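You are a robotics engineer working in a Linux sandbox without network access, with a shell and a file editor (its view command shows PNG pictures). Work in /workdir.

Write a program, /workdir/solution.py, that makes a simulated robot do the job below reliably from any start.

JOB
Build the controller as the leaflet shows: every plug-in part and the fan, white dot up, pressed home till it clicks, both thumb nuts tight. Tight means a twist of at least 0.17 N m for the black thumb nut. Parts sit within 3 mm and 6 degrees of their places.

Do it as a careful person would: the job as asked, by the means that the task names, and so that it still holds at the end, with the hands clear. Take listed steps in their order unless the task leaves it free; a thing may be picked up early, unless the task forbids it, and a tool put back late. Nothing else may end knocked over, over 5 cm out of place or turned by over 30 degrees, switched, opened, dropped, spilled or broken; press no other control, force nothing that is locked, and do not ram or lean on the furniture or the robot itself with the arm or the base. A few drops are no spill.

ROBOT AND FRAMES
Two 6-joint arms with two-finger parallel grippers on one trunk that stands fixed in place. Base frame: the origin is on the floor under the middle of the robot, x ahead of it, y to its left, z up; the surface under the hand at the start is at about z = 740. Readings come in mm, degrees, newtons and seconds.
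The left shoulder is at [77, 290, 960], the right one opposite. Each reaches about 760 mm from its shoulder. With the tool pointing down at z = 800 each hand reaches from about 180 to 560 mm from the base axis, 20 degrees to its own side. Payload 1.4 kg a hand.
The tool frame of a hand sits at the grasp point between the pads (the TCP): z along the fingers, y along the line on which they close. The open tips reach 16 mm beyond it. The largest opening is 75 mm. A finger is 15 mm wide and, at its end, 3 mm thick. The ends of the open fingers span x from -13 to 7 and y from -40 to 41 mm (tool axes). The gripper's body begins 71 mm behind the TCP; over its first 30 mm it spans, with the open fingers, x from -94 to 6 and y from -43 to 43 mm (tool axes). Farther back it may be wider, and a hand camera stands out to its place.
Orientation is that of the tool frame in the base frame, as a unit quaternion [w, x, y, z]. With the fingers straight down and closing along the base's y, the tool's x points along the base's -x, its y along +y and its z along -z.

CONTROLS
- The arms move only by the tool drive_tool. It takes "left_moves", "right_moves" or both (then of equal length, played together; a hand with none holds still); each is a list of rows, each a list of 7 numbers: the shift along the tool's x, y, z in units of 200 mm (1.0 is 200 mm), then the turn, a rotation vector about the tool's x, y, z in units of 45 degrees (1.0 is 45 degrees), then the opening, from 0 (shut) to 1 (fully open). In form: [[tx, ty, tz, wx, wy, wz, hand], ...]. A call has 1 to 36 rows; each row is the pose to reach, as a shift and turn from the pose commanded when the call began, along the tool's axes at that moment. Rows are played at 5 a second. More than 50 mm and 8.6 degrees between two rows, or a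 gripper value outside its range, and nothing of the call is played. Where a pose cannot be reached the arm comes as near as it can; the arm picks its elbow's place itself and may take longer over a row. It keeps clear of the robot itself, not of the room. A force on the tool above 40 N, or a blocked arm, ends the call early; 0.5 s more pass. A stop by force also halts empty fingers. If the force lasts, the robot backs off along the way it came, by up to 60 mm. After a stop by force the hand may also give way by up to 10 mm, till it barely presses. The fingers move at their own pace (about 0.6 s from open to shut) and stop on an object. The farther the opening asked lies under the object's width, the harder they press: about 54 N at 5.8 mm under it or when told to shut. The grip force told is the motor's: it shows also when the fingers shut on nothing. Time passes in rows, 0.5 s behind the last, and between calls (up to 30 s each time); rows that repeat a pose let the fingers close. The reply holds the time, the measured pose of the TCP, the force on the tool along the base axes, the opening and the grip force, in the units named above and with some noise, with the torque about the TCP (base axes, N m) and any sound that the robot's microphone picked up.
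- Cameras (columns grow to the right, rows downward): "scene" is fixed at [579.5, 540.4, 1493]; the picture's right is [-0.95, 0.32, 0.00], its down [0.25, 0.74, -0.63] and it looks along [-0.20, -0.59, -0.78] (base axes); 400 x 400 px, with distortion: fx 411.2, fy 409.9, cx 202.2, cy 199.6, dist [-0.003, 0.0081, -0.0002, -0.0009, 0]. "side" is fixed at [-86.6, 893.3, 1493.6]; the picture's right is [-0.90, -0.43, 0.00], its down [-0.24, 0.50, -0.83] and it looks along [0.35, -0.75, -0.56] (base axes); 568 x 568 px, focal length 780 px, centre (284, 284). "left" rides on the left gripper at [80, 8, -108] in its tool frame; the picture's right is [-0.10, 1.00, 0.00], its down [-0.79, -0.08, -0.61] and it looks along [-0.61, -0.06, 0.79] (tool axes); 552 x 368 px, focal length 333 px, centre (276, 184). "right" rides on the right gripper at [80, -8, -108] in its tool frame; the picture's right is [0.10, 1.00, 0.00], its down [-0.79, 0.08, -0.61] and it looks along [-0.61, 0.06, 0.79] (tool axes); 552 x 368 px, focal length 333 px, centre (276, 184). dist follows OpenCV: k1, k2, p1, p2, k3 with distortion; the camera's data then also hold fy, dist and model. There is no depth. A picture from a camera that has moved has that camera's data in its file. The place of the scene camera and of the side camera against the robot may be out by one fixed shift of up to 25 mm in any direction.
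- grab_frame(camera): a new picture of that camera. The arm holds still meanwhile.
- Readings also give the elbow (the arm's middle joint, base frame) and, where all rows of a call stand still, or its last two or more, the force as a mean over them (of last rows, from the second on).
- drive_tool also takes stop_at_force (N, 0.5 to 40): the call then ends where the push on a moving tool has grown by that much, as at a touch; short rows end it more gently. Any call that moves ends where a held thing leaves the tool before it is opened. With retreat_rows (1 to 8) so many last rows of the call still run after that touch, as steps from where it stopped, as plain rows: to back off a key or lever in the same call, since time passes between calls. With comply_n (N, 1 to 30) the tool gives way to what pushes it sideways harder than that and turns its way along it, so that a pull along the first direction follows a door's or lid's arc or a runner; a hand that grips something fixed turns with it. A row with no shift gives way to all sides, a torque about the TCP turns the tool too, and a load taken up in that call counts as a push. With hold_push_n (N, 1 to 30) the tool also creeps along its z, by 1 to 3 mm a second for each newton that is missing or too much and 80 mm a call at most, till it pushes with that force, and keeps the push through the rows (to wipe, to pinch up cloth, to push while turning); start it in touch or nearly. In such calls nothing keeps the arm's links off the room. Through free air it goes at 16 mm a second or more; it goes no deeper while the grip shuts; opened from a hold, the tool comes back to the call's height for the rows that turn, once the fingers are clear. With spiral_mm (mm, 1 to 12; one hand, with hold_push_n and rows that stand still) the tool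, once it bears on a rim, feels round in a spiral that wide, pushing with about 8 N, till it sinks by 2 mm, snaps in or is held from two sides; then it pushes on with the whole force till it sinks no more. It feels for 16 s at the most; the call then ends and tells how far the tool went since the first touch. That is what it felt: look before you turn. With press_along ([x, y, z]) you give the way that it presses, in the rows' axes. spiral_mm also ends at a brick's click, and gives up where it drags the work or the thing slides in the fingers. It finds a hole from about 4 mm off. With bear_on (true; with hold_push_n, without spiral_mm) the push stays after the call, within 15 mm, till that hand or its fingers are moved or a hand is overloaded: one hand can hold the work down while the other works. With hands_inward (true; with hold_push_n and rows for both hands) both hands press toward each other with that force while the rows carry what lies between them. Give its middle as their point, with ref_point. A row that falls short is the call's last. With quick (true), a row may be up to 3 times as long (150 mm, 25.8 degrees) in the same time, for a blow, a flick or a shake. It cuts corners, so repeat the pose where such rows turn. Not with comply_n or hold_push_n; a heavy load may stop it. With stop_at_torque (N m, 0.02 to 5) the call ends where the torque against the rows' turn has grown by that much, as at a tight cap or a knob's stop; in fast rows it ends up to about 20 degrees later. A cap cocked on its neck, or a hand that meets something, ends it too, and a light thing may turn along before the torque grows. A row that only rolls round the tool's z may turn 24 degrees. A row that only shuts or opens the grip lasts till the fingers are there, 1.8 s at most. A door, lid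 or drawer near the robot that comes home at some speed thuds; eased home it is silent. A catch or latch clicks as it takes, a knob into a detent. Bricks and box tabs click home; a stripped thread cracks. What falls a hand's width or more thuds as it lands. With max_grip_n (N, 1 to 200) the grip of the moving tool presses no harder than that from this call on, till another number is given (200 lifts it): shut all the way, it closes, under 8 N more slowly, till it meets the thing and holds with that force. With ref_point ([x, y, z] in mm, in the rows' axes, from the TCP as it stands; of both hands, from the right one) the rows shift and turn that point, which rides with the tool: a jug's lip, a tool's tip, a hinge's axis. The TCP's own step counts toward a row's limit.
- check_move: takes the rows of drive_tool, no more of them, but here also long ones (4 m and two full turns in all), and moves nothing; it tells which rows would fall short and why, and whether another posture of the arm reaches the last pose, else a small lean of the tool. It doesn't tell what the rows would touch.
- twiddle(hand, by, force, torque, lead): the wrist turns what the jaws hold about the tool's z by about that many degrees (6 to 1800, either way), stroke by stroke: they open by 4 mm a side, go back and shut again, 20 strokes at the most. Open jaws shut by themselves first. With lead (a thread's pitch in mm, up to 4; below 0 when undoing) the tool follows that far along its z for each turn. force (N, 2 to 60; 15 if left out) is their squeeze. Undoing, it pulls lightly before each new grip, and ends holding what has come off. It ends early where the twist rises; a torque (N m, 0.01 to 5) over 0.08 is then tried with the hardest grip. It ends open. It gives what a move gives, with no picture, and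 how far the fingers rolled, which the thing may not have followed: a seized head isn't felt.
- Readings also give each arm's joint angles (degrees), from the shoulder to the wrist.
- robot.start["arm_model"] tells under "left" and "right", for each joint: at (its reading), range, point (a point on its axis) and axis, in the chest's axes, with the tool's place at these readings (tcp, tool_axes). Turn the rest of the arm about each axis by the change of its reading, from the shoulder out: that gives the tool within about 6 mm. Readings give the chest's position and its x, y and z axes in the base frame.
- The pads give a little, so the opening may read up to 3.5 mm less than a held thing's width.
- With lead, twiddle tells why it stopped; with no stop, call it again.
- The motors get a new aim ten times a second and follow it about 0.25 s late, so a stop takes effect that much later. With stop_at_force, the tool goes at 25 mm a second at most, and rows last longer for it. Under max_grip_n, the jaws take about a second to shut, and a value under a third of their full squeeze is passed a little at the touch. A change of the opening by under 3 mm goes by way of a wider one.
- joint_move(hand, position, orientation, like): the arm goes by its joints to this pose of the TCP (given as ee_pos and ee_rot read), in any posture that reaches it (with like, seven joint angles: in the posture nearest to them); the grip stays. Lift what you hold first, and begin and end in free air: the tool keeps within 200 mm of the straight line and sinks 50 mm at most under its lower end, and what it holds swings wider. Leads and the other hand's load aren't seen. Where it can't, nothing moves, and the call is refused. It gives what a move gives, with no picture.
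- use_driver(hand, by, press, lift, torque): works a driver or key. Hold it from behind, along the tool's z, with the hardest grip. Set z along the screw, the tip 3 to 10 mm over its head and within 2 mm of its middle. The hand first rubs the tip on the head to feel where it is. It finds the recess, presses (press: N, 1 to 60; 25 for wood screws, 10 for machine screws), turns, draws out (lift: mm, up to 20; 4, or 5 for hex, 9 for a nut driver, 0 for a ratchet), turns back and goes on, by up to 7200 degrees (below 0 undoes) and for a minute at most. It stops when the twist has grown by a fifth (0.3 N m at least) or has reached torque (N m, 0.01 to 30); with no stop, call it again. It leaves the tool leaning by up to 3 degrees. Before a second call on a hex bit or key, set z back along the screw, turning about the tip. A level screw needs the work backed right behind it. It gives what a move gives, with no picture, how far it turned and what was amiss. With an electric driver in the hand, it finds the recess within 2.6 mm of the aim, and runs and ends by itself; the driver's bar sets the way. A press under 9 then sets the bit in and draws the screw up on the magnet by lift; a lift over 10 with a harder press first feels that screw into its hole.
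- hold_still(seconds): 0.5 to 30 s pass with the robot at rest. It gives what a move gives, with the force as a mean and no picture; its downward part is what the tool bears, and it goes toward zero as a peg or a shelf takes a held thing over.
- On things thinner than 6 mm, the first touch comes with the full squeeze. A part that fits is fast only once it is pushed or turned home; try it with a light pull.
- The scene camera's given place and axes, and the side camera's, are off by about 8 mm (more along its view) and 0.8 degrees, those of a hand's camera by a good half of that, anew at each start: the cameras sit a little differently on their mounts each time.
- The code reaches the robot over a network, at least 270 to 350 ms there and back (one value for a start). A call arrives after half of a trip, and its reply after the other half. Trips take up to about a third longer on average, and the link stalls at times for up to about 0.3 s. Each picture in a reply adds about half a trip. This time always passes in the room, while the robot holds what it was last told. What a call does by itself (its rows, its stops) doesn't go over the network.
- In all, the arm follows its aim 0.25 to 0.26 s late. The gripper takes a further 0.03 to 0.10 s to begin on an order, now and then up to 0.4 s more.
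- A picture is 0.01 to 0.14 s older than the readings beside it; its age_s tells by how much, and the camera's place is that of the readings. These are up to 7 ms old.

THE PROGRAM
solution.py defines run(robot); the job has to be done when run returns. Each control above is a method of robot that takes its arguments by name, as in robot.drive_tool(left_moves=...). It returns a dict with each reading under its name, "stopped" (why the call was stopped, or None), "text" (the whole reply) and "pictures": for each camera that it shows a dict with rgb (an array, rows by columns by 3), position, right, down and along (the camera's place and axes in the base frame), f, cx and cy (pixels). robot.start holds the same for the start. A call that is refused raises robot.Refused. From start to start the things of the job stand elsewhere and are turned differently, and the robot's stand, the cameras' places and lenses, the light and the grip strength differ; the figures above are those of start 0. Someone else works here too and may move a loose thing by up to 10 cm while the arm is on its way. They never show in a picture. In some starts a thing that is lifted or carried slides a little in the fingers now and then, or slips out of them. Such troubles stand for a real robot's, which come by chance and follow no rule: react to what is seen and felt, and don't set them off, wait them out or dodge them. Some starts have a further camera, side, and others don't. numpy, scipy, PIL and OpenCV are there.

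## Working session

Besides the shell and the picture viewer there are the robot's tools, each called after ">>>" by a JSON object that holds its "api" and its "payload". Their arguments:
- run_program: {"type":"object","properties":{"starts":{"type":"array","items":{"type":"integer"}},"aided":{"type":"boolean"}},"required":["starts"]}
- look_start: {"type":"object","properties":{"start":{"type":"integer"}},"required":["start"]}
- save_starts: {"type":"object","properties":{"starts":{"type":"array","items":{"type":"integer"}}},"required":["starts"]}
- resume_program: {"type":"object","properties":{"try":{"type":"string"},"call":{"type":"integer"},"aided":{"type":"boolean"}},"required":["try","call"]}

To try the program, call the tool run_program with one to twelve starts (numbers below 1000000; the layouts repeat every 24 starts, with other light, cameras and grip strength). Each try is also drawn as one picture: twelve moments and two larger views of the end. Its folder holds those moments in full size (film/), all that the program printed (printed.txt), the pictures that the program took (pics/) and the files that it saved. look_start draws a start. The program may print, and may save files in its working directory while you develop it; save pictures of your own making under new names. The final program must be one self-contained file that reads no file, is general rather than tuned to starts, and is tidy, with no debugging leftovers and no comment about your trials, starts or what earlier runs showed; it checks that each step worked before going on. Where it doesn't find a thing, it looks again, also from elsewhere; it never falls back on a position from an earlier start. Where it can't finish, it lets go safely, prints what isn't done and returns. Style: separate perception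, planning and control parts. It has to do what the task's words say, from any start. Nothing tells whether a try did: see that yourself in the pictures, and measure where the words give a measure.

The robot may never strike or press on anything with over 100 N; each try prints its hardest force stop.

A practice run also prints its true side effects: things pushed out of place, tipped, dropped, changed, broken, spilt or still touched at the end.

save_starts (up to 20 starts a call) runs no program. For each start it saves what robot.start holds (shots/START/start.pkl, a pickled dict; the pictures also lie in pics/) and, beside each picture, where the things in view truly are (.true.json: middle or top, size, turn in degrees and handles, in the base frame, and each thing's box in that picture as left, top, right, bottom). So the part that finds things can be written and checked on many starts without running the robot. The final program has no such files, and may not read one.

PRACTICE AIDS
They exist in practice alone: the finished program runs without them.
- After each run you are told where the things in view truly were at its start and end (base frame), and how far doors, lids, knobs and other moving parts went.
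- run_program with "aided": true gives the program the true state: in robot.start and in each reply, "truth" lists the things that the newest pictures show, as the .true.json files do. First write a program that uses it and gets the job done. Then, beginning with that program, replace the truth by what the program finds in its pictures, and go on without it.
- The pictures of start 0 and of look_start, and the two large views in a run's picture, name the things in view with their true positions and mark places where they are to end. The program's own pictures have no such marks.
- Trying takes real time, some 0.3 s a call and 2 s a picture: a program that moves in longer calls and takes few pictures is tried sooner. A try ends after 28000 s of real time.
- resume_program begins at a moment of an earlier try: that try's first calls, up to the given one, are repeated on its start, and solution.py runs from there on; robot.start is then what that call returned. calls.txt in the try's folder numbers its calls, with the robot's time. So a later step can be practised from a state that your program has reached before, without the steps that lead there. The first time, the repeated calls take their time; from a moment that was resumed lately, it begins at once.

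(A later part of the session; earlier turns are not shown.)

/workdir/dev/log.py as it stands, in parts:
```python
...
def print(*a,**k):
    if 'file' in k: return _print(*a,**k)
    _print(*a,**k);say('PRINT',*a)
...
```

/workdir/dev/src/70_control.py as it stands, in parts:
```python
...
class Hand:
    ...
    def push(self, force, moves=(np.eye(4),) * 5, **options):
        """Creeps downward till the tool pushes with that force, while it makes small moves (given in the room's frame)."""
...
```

View /workdir/pics/m.png

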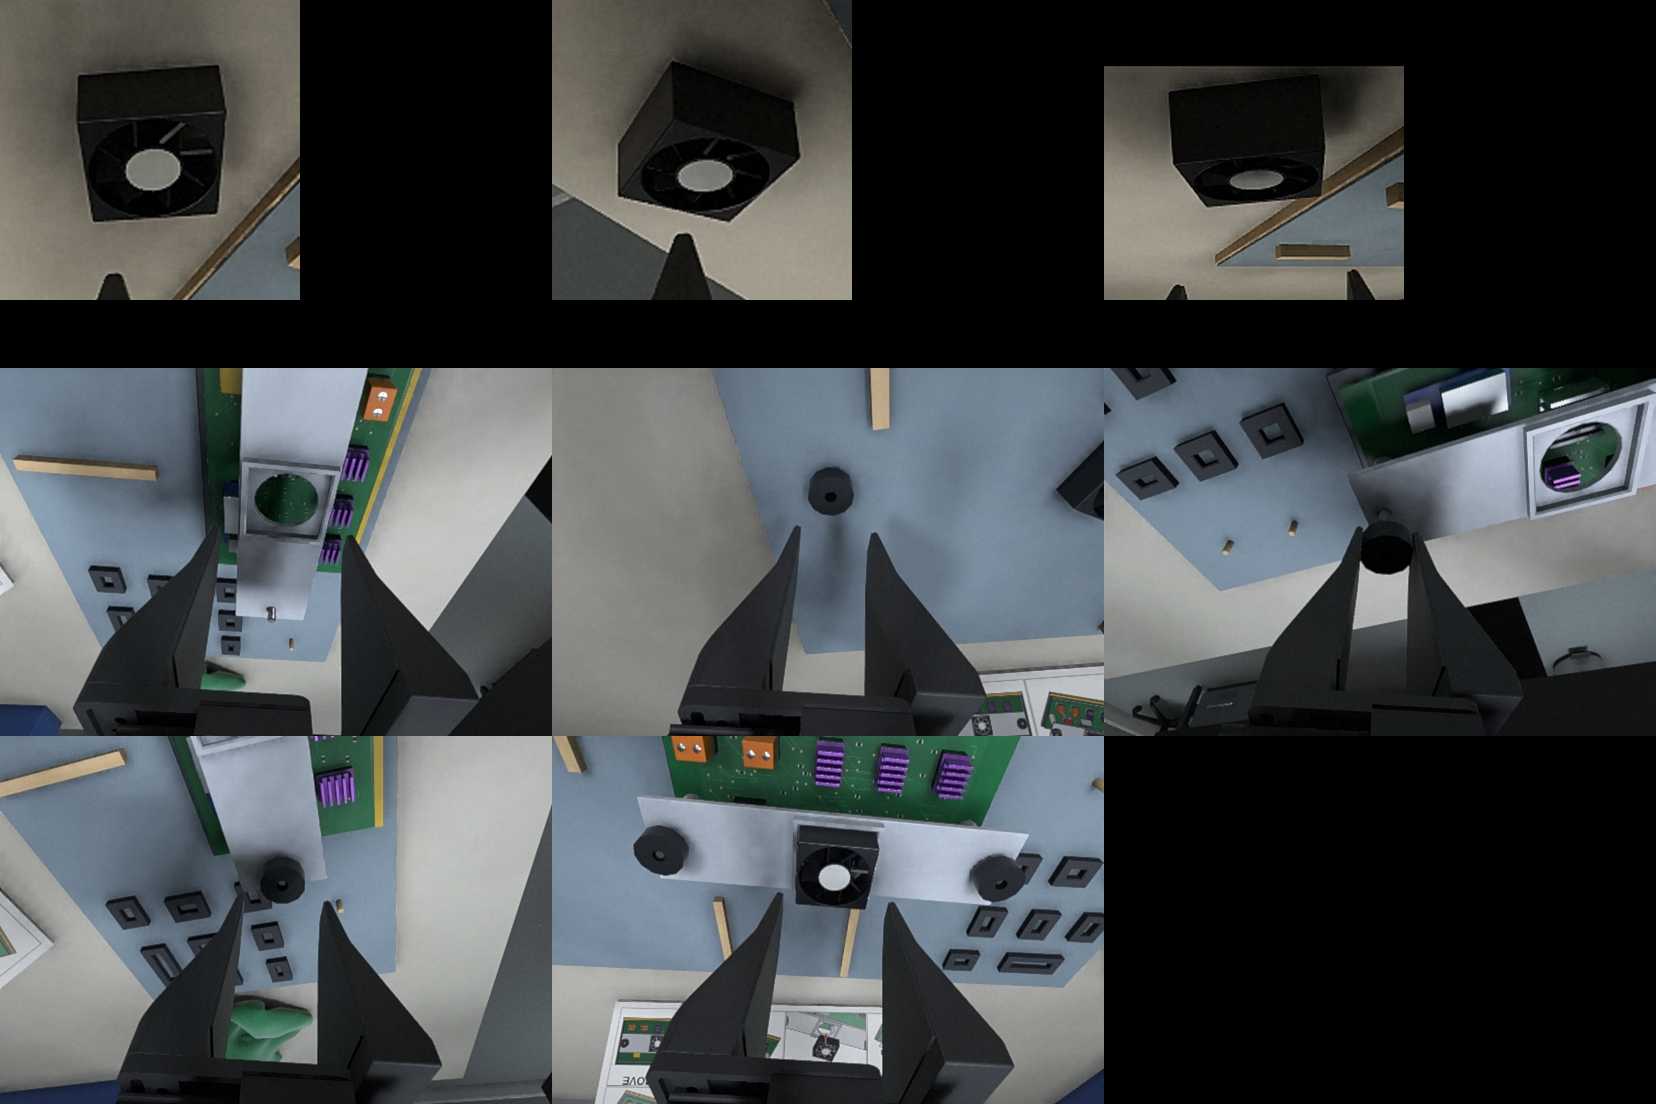

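```bash
cd /workdir/runs; for f in 022_start*/log.txt; do awk -v F=${f:9:2} '/^== /{k=$2} /left at/{if(k=="board"||k=="bridge"||k=="spacer"||k=="nut")print F,k,$0}' $f; done | cut -c1-130 | sort -k2,2 -s; cat ../dev/ed.py
```

```text
48 board    left at [ 0.4  0.3 -0.   0.1 -0.1  0.3] True  [err [ -2.1 -10.1  -0.3] y-1 t0/0]
49 board    left at [-0.5  0.4  0.1 -0.1  0.   0.3] True  [err [11.5 -0.4 -0.2] y1 t0/0]
50 board    left at [ 0.5 -0.3  0.  -0.  -0.   0. ] True  [err [ 8.7 -6.3 -0.2] y-1 t0/0]
51 board    left at [-0.5  0.2  0.1 -0.2  0.   0.3] True  [err [-7.9  1.5 -0.3] y0 t0/0]
52 board    left at [-0.2  0.7 -0.  -0.1 -0.1  0. ] True  [err [ 7.9 -1.8 -0.1] y-0 t0/0]
53 board    left at [ 0.4  0.1 -0.   0.1 -0.1  0.4] True  [err [ 0.2 -7.3 -0.2] y-1 t0/0]
54 board    left at [-0.5  0.7  0.5  0.1 -0.  -0.2] True  [err [-0.9  3.3  0.1] y0 t0/0]
55 board    left at [ 0.2  0.6  1.7 -0.  -0.1  0.2] True  [err [9.6 9.1 1.1] y2 t0/0]
56 board    left at [ 0.2  0.6 -0.1  0.  -0.   0. ] True  [err [ 3.1 -8.7 -0.3] y-1 t0/0]
57 board    left at [ 0.1 -0.6  0.9  0.6  0.2  0.1] True  [err [ 3.4 -8.9  0.7] y-2 t1/0]
58 board    left at [-0.6  0.5  0.   0.  -0.   0.3] True  [err [ -5.8 -15.4  -0.3] y-2 t0/0]
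59 board    left at [ 0.2  0.9  0.3 -0.  -0.   0.1] True  [err [ 6.3 -4.5 -0.2] y-1 t0/0]
48 bridge    left at [-0.7  0.6  1.6 -0.3  0.1  0. ] True  [err [-2.4 -9.3  0.8] y-1 t0/0]
49 bridge    left at [-0.7 -0.4  1.   0.2 -0.3 -0.1] True  [err [11.1  0.   0. ] y0 t0/0]
50 bridge    left at [-1.1 -0.1  1.5 -0.1 -0.1 -0.2] True  [err [ 7.1 -5.9  0.7] y-1 t0/0]
51 bridge    left at [ 1.3  0.1  1.9 -0.1 -0.  -0.1] True  [err [-7.6  1.3  0.9] y0 t0/0]
52 bridge    left at [-1.1  0.3  2.1 -0.2  0.7 -0.1] True  [err [ 7.9 -1.   0.4] y-0 t1/1]
53 bridge    left at [ 0.4 -0.4  1.9  0.2 -0.9 -0.2] True  [err [ 0.3 -7.7  0.2] y-1 t1/1]
54 bridge    left at [ 0.8  0.2  0.8  0.2 -0.4 -0.3] True  [err [-2.2  4.8 -0.4] y0 t1/0]
55 bridge    left at [-0.3 -0.2  2.6 -0.2  0.3 -0.1] True  [err [8.5 8.6 1.8] y1 t0/0]
56 bridge    left at [-0.1 -0.1  1.1  0.3 -0.9  0.1] True  [err [ 2.1 -8.9  0.4] y-1 t1/0]
57 bridge    left at [ 0.2 -0.3  1.9 -0.   0.2  0.1] True  [err [ 2.1 -8.5  1.1] y-1 t0/0]
58 bridge    left at [-1.  -0.   1.1 -0.3 -0.  -0.1] True  [err [ -6.5 -15.3  -0.7] y-2 t0/1]
59 bridge    left at [ 0.1 -0.3  1.   0.  -0.3 -0.1] True  [err [ 5.9 -4.8  0.3] y-1 t0/0]
48 nut    left at [-0.2  0.4  0.6 -0.2 -0.2 -0. ] True  [err [-4.9 -9.1 -0.8] y0 t0/0]
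48 nut    left at [ 0.7 -0.   1.  -0.   0.5 -0.2] True  [err [ 0.9 -9.6 -0.4] y0 t0/0]
49 nut    left at [-0.4  0.3  0.6  0.1 -0.3  0. ] True  [err [12.2 -0.7 -0.8] y0 t1/0]
49 nut    left at [-0.4 -0.2  0.8 -0.1 -0.3  0. ] True  [err [10.8 -0.2 -0.8] y0 t0/0]
50 nut    left at [-0.5  0.3  0.7 -0.1 -0.3 -0. ] True  [err [ 5.4 -5.1 -0.5] y0 t0/0]
50 nut    left at [ 0.4  0.3  0.4  0.  -0.1 -0. ] True  [err [ 8.1 -4.8 -1. ] y0 t0/0]
51 nut    left at [-0.4  0.4  0.8 -0.3 -0.3 -0. ] True  [err [-7.5  2.2 -0.6] y0 t0/0]
51 nut    left at [-0.2 -0.1  0.9  0.2  0.2 -0.1] True  [err [-7.3  2.5 -0.8] y0 t0/0]
52 nut    left at [ 0.  -0.1  0.5  0.1  0.2  0. ] True  [err [ 7.1 -0.9 -0.9] y0 t0/0]
52 nut    left at [ 0.3 -0.5  1.1  0.3  0.1  0.2] True  [err [ 7.8 -1.   0.1] y0 t0/0]
53 nut    left at [ 0.1  0.   0.2  0.1 -0.2  0. ] True  [err [-1.5 -7.  -1.1] y0 t0/0]
53 nut    left at [ 0.3 -1.1  1.6 -0.   0.   0. ] True  [err [ 2.3 -7.  -2.4] y0 t0/0]
54 nut    left at [0.3 0.1 0.1 0.1 0.2 0. ] True  [err [-0.4  5.3 -1.4] y0 t0/0]
54 nut    left at [-0.  -1.1  0.6  0.5  0.2  0. ] True  [err [-6.5  2.7 -1. ] y0 t1/0]
55 nut    left at [ 0.3  0.6  0.3 -0.3  0.2 -0. ] True  [err [11.6  9.  -1.1] y0 t0/0]
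55 nut    left at [ 0.2 -0.5  0.8  0.3  0.1 -0. ] True  [err [ 7.   9.2 -0.2] y0 t1/0]
56 nut    left at [-0.2  0.3  0.4 -0.2 -0.2 -0. ] True  [err [ 0.6 -9.3 -0.9] y0 t0/0]
56 nut    left at [-0.5 -0.3  0.8  0.  -0.2  0. ] True  [err [  2.7 -10.5  -0.3] y0 t0/0]
57 nut    left at [-0.3 -0.5  0.6  0.4  0.   0. ] True  [err [ 6.5 -8.4 -0.6] y0 t0/0]
57 nut    left at [-0.4  0.2  0.6 -0.4 -0.3 -0. ] True  [err [ -0.4 -10.2  -0.7] y0 t1/0]
58 nut    left at [-0.1  0.5 -0.2 -0.2 -0.  -0. ] True  [err [-10.  -14.5  -1.2] y0 t0/0]
58 nut    left at [-0.5 -0.3  0.4  0.4 -0.1  0. ] True  [err [ -2.8 -15.2  -0.9] y0 t1/0]
59 nut    left at [-0.3  0.4 -0.1  0.1 -0.4  0. ] True  [err [ 3.9 -5.4 -1.4] y0 t1/0]
59 nut    left at [-0.   0.1  0.3 -0.1 -0.3  0. ] True  [err [ 7.2 -6.  -0.8] y0 t0/0]
48 spacer    left at [-0.5  0.5  0.3 -0.1  0.5 -0. ] True  [err [-4.4 -9.1  0. ] y0 t0/0]
48 spacer    left at [ 0.4 -0.5  1.1  0.2  0.   0. ] True  [err [-0.3 -8.2  0.9] y0 t0/0]
49 spacer    left at [-0.5  0.5 -0.2 -0.1 -0.1 -0. ] True  [err [11.4 -0.9 -0.5] y0 t0/0]
49 spacer    left at [-0.4 -0.5  0.5 -0.1  0.4  0. ] True  [err [10.7 -0.3 -0. ] y0 t1/0]
50 spacer    left at [ 0.9  0.6 -0.2  0.  -0.1  0.3] True  [err [ 5.8 -6.3 -0.4] y0 t0/0]
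50 spacer    left at [-0.1 -0.   0.2  0.1  0.1 -0. ] True  [err [ 9.5 -6.  -0.2] y0 t0/0]
51 spacer    left at [-0.1  0.1  0.1  0.3 -0.   0. ] True  [err [-7.6  2.5 -0.3] y0 t0/0]
51 spacer    left at [-0.2 -0.1  0.2  0.2  0.1 -0. ] True  [err [-8.7  2.6 -0.2] y0 t0/0]
52 spacer    left at [-0.1 -0.2 -0.5  0.1 -0.1 -0. ] True  [err [ 6.4 -0.1 -0.9] y0 t0/0]
52 spacer    left at [-0.2 -0.2  0.2  0.2  0.1 -0. ] True  [err [ 8.  -0.9  0.3] y0 t0/0]
53 spacer    left at [-0.4  0.8  0.1  0.1 -0.1 -0. ] True  [err [-2.2 -8.5 -0.1] y0 t0/0]
53 spacer    left at [-0.  0.  0. -0. -0.  0.] False  [err [ 1.9 -8.2  0.1] y0 t0/0]
54 spacer    left at [-0.3  0.2  0.4 -0.2 -0.1 -0. ] True  [err [-1.8  4.3 -0.1] y0 t0/0]
54 spacer    left at [ 0.6  0.1  1.3  0.3 -0.   0. ] True  [err [-2.9  4.4  0.4] y0 t0/0]
55 spacer    left at [-0. -0.  0. -0.  0.  0.] False  [err [11.   8.9 -0.3] y0 t0/0]
55 spacer    left at [-0.4  0.6 -0.   0.2  0.2 -0. ] True  [err [ 6.7  9.5 -0.2] y0 t0/0]
56 spacer    left at [ 0.1 -0.2  0.6 -0.1  0.1  0. ] True  [err [ 0.7 -9.1  0.4] y0 t0/0]
56 spacer    left at [ 0.1  0.2  0.5 -0.1 -0.   0. ] True  [err [ 3.5 -8.7  0.4] y0 t0/0]
57 spacer    left at [-0.1 -0.5  0.8 -0.2  0.2  0. ] True  [err [ 5.8 -7.9  0.6] y0 t0/0]
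57 spacer    left at [-0.1  0.   0.1 -0.4  0.   0. ] True  [err [-0.6 -9.9 -0.2] y0 t0/0]
58 spacer    left at [ 0.2  0.3  1.   0.  -0.1 -0. ] True  [err [ -9.4 -15.2   1.1] y0 t0/0]
58 spacer    left at [-0.2  0.6 -0.8  0.  -0.1  0. ] True  [err [-11.1   1.   -1.1] y0 t0/0]
59 spacer    left at [ 0.2 -0.8  0.6  0.2  0.1 -0. ] True  [err [ 3.9 -5.3  0.4] y0 t0/0]
59 spacer    left at [-0.1  0.3  0.5  0.   0.1 -0. ] True  [err [ 7.5 -4.8  0.4] y0 t0/0]
def sub(f,a,b,n=1):
    f='/workdir/dev/src/'+f if not f.startswith('/') else f
    s=open(f).read();assert s.count(a)==n,(f,a,s.count(a));open(f,'w').write(s.replace(a,b))
```

```bash
cd /workdir/runs; cat > /tmp/a.py <<'E'
import re,glob
for kind in ('board','spacer','bridge','nut'):
  print(kind)
  for f in sorted(glob.glob('022_start*/log.txt')):
    k=None;row=[]
    for l in open(f):
        if l.startswith('== '):
            if row: print(' ',f[9:11],' '.join(row))
            row=[];k=l.split()[1]
        m=re.match(r'\s+push(\d+) c\d+ \[([^]]*)\].*F\[([^]]*)\]',l)
        if m and k==kind:
            p=[float(x) for x in m.group(2).split()];F=[float(x) for x in m.group(3).split()]
            if abs(p[0])<30 and abs(p[1])<30: row.append(f'{p[2]:.1f}/{F[2]:.0f}'+(f'<{p[0]:.0f},{p[1]:.0f}>' if max(abs(p[0]),abs(p[1]))>2.9 else ''))
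    if row: print(' ',f[9:11],' '.join(row))
E
python3 /tmp/a.py
```

```text
board
  48 49.8/-1 46.9/7 46.7/5 46.4/3 45.5/1 25.0/-1 1.1/3 0.9/3
  49 61.0/6 61.1/2 41.6/0 15.8/-1 0.1/5 -0.1/6
  50 47.6/6 48.0/3 47.5/4 48.0/4 48.1/0 36.1/0 4.2/-1 -0.1/3 -0.1/5
  51 34.3/-1 0.9/2 -0.2/6
  52 43.9/0 9.8/-1 -0.2/4 -0.2/4
  53 48.9/2 47.3/1 47.0/1 46.1/4 45.3/3 26.8/0 3.2/2 2.1/4 1.8/4
  54 60.4/5 60.8/3 62.2/5<-1,3> 49.0/5 45.5/-1 0.4/3 0.7/3
  55 63.3/7<-1,6> 63.8/2<-1,6> 8.6/0 1.1/2 0.6/5
  56 17.6/-1 0.6/0 -0.1/6
  57 48.9/5 48.4/1 15.4/-1 1.0/3 0.5/6
  58 35.5/-1 2.0/2 1.0/4
  59 47.6/6 47.9/6 21.8/-2 -1.1/5 -1.2/4
spacer
  48 43.0/0 10.1/0 1.1/2 0.9/6
  48 31.8/0 -0.1/9 -0.3/6
  49 61.2/7 47.5/4 47.4/4 47.2/8 47.2/6 47.3/4 28.4/1 5.2/1 0.9/8 1.0/4
  49 60.6/0 33.2/0 2.4/1 0.5/6
  50 59.6/6 60.0/0 46.1/6 46.3/5 46.1/4 44.1/0 15.2/1 -0.0/8 -0.1/8
  50 32.1/1 -0.1/5 -0.3/6
  51 46.6/2 46.1/8 46.4/2 46.1/7 46.1/7 46.4/1 59.7/8 45.9/3 45.8/2 45.9/8 46.0/1 45.7/7 46.2/5 46.1/0 45.8/7 46.1/0 3.1/0 -0.1/6 -0.1/5
  51 26.1/0 -1.0/8 -0.8/6
  52 7.7/1 0.2/3 -0.7/6
  52 7.8/1 -0.2/4 -0.2/6
  53 61.0/6 47.0/1 46.9/6 47.1/2 47.0/2 46.6/8 46.6/2 46.9/7 46.9/7 47.0/2 35.8/0 5.2/0 1.0/4 0.9/5
  53 22.3/0 0.1/2 -0.4/8
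  54 46.0/2 46.0/6 45.8/6 46.2/1 19.9/-1 -0.1/2 -0.6/7
  54 31.7/0 0.1/7 0.0/6
  55 59.9/2<3,2> 45.9/8 45.8/8 46.2/1 45.9/8 46.2/3 45.7/4 28.1/1 -0.8/3 -1.1/6
  55 61.3/7 61.4/0 61.3/5 60.7/9 40.3/2 37.9/5 35.5/1 32.2/1 28.9/4 24.2/1 15.0/3 2.7/3 0.4/9
  56 60.2/5 60.5/8 35.8/-1 2.8/1 0.2/5
  56 39.7/1 0.2/5 0.1/6
  57 37.4/0 9.3/1 -0.7/5 -0.8/6
  57 45.7/0 14.9/0 0.2/4 -0.0/5
  58 33.2/0 0.4/0 -0.7/5
  58 63.2/2 63.2/4 63.0/5 64.1/1 63.1/8 63.6/1 63.8/4 63.6/7<0,-3> 64.7/2 64.4/7 64.7/2 64.8/3 64.3/6<-1,-3> 16.5/0<5,4> 3.5/6<5,4> 3.8/4<6,4> 3.7/3<6,5> 3.4/6<6,5> 3.2/3<7,4> 2.9/6<7,4> 2.9/5<7,4>
  59 63.8/1 63.4/7 63.0/7 63.7/2 48.8/8 49.2/2 49.0/5 49.2/8 49.2/3 49.1/8 63.3/2 63.2/1 62.6/7 63.1/2 35.9/3 30.3/5 26.9/1 22.6/4 18.9/1 15.1/3 9.1/2 5.6/1 2.5/4 2.0/6
  59 47.3/1 45.9/6 45.9/4 46.0/1 45.9/7 45.7/2 45.7/5 45.6/9 46.0/2 45.7/8 45.8/3 22.6/0 -0.8/7 -0.7/6
bridge
  48 1.6/2 1.3/5
  49 1.4/6 1.2/5
  50 3.1/5 3.3/3 0.9/5 0.8/4
  51 18.1/0 17.5/7 17.8/3 17.4/4 17.6/6 18.3/3 17.3/7 18.3/1 11.3/3<-3,-1> 10.4/4 10.6/1 10.4/3 10.4/0 9.9/2 17.9/7 11.4/0 10.7/7 11.3/5 10.4/2 10.2/5 10.2/2 9.9/4 2.3/8 2.4/5
  52 2.9/5 2.5/2
  53 15.3/4 11.2/2 9.0/2 2.5/3 2.5/7
  54 5.3/2 5.0/8 4.9/8 4.7/3 4.6/8 5.3/2 4.9/3 4.9/5 5.2/2 5.2/7 5.4/1 4.9/3 18.6/3<-0,4> 4.7/1 4.8/6 4.8/1 5.1/1 4.6/7 5.5/2 13.9/4 10.2/3 9.5/4 4.3/4 3.1/0 3.0/1 1.9/4 1.8/5
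  55 1.3/2 1.1/5
  56 1.2/7 1.1/7
  57 0.0/8 0.1/6
  58 2.7/2 2.3/6
  59 3.7/3 1.7/8 1.9/6
nut
  48 12.5/5 12.4/2 6.0/10
  48 12.9/3 12.9/2 12.7/8 12.7/2 12.5/8 12.8/6 12.7/2 12.4/8 12.6/1 12.4/6 13.3/6 12.9/0 12.8/8 6.4/2
  49 12.8/6 13.0/4 12.5/7 12.8/4 12.7/2 13.0/6 12.8/5 12.6/5 12.6/6 13.3/1 12.6/1 6.5/5
  49 6.7/5
  50 7.4/4
  50 8.0/2
  51 14.2/2 13.8/8 7.6/4
  51 14.2/6 14.5/6 7.6/1
  52 7.1/8
  52 13.1/0 12.7/7 13.0/2 6.2/7
  53 8.3/2
  53 13.0/7 13.1/2 6.2/5
  54 13.7/2 13.1/9 12.7/2 12.5/6 6.7/7
  54 12.7/1 5.8/6
  55 6.7/7
  55 5.6/2
  56 6.8/4
  56 6.8/8
  57 7.1/2
  57 5.5/5
  58 12.5/6 12.4/7 12.8/1 11.8/6 12.2/3 6.1/2
  58 13.1/9 6.9/0
  59 6.7/2
  59 6.0/2
```

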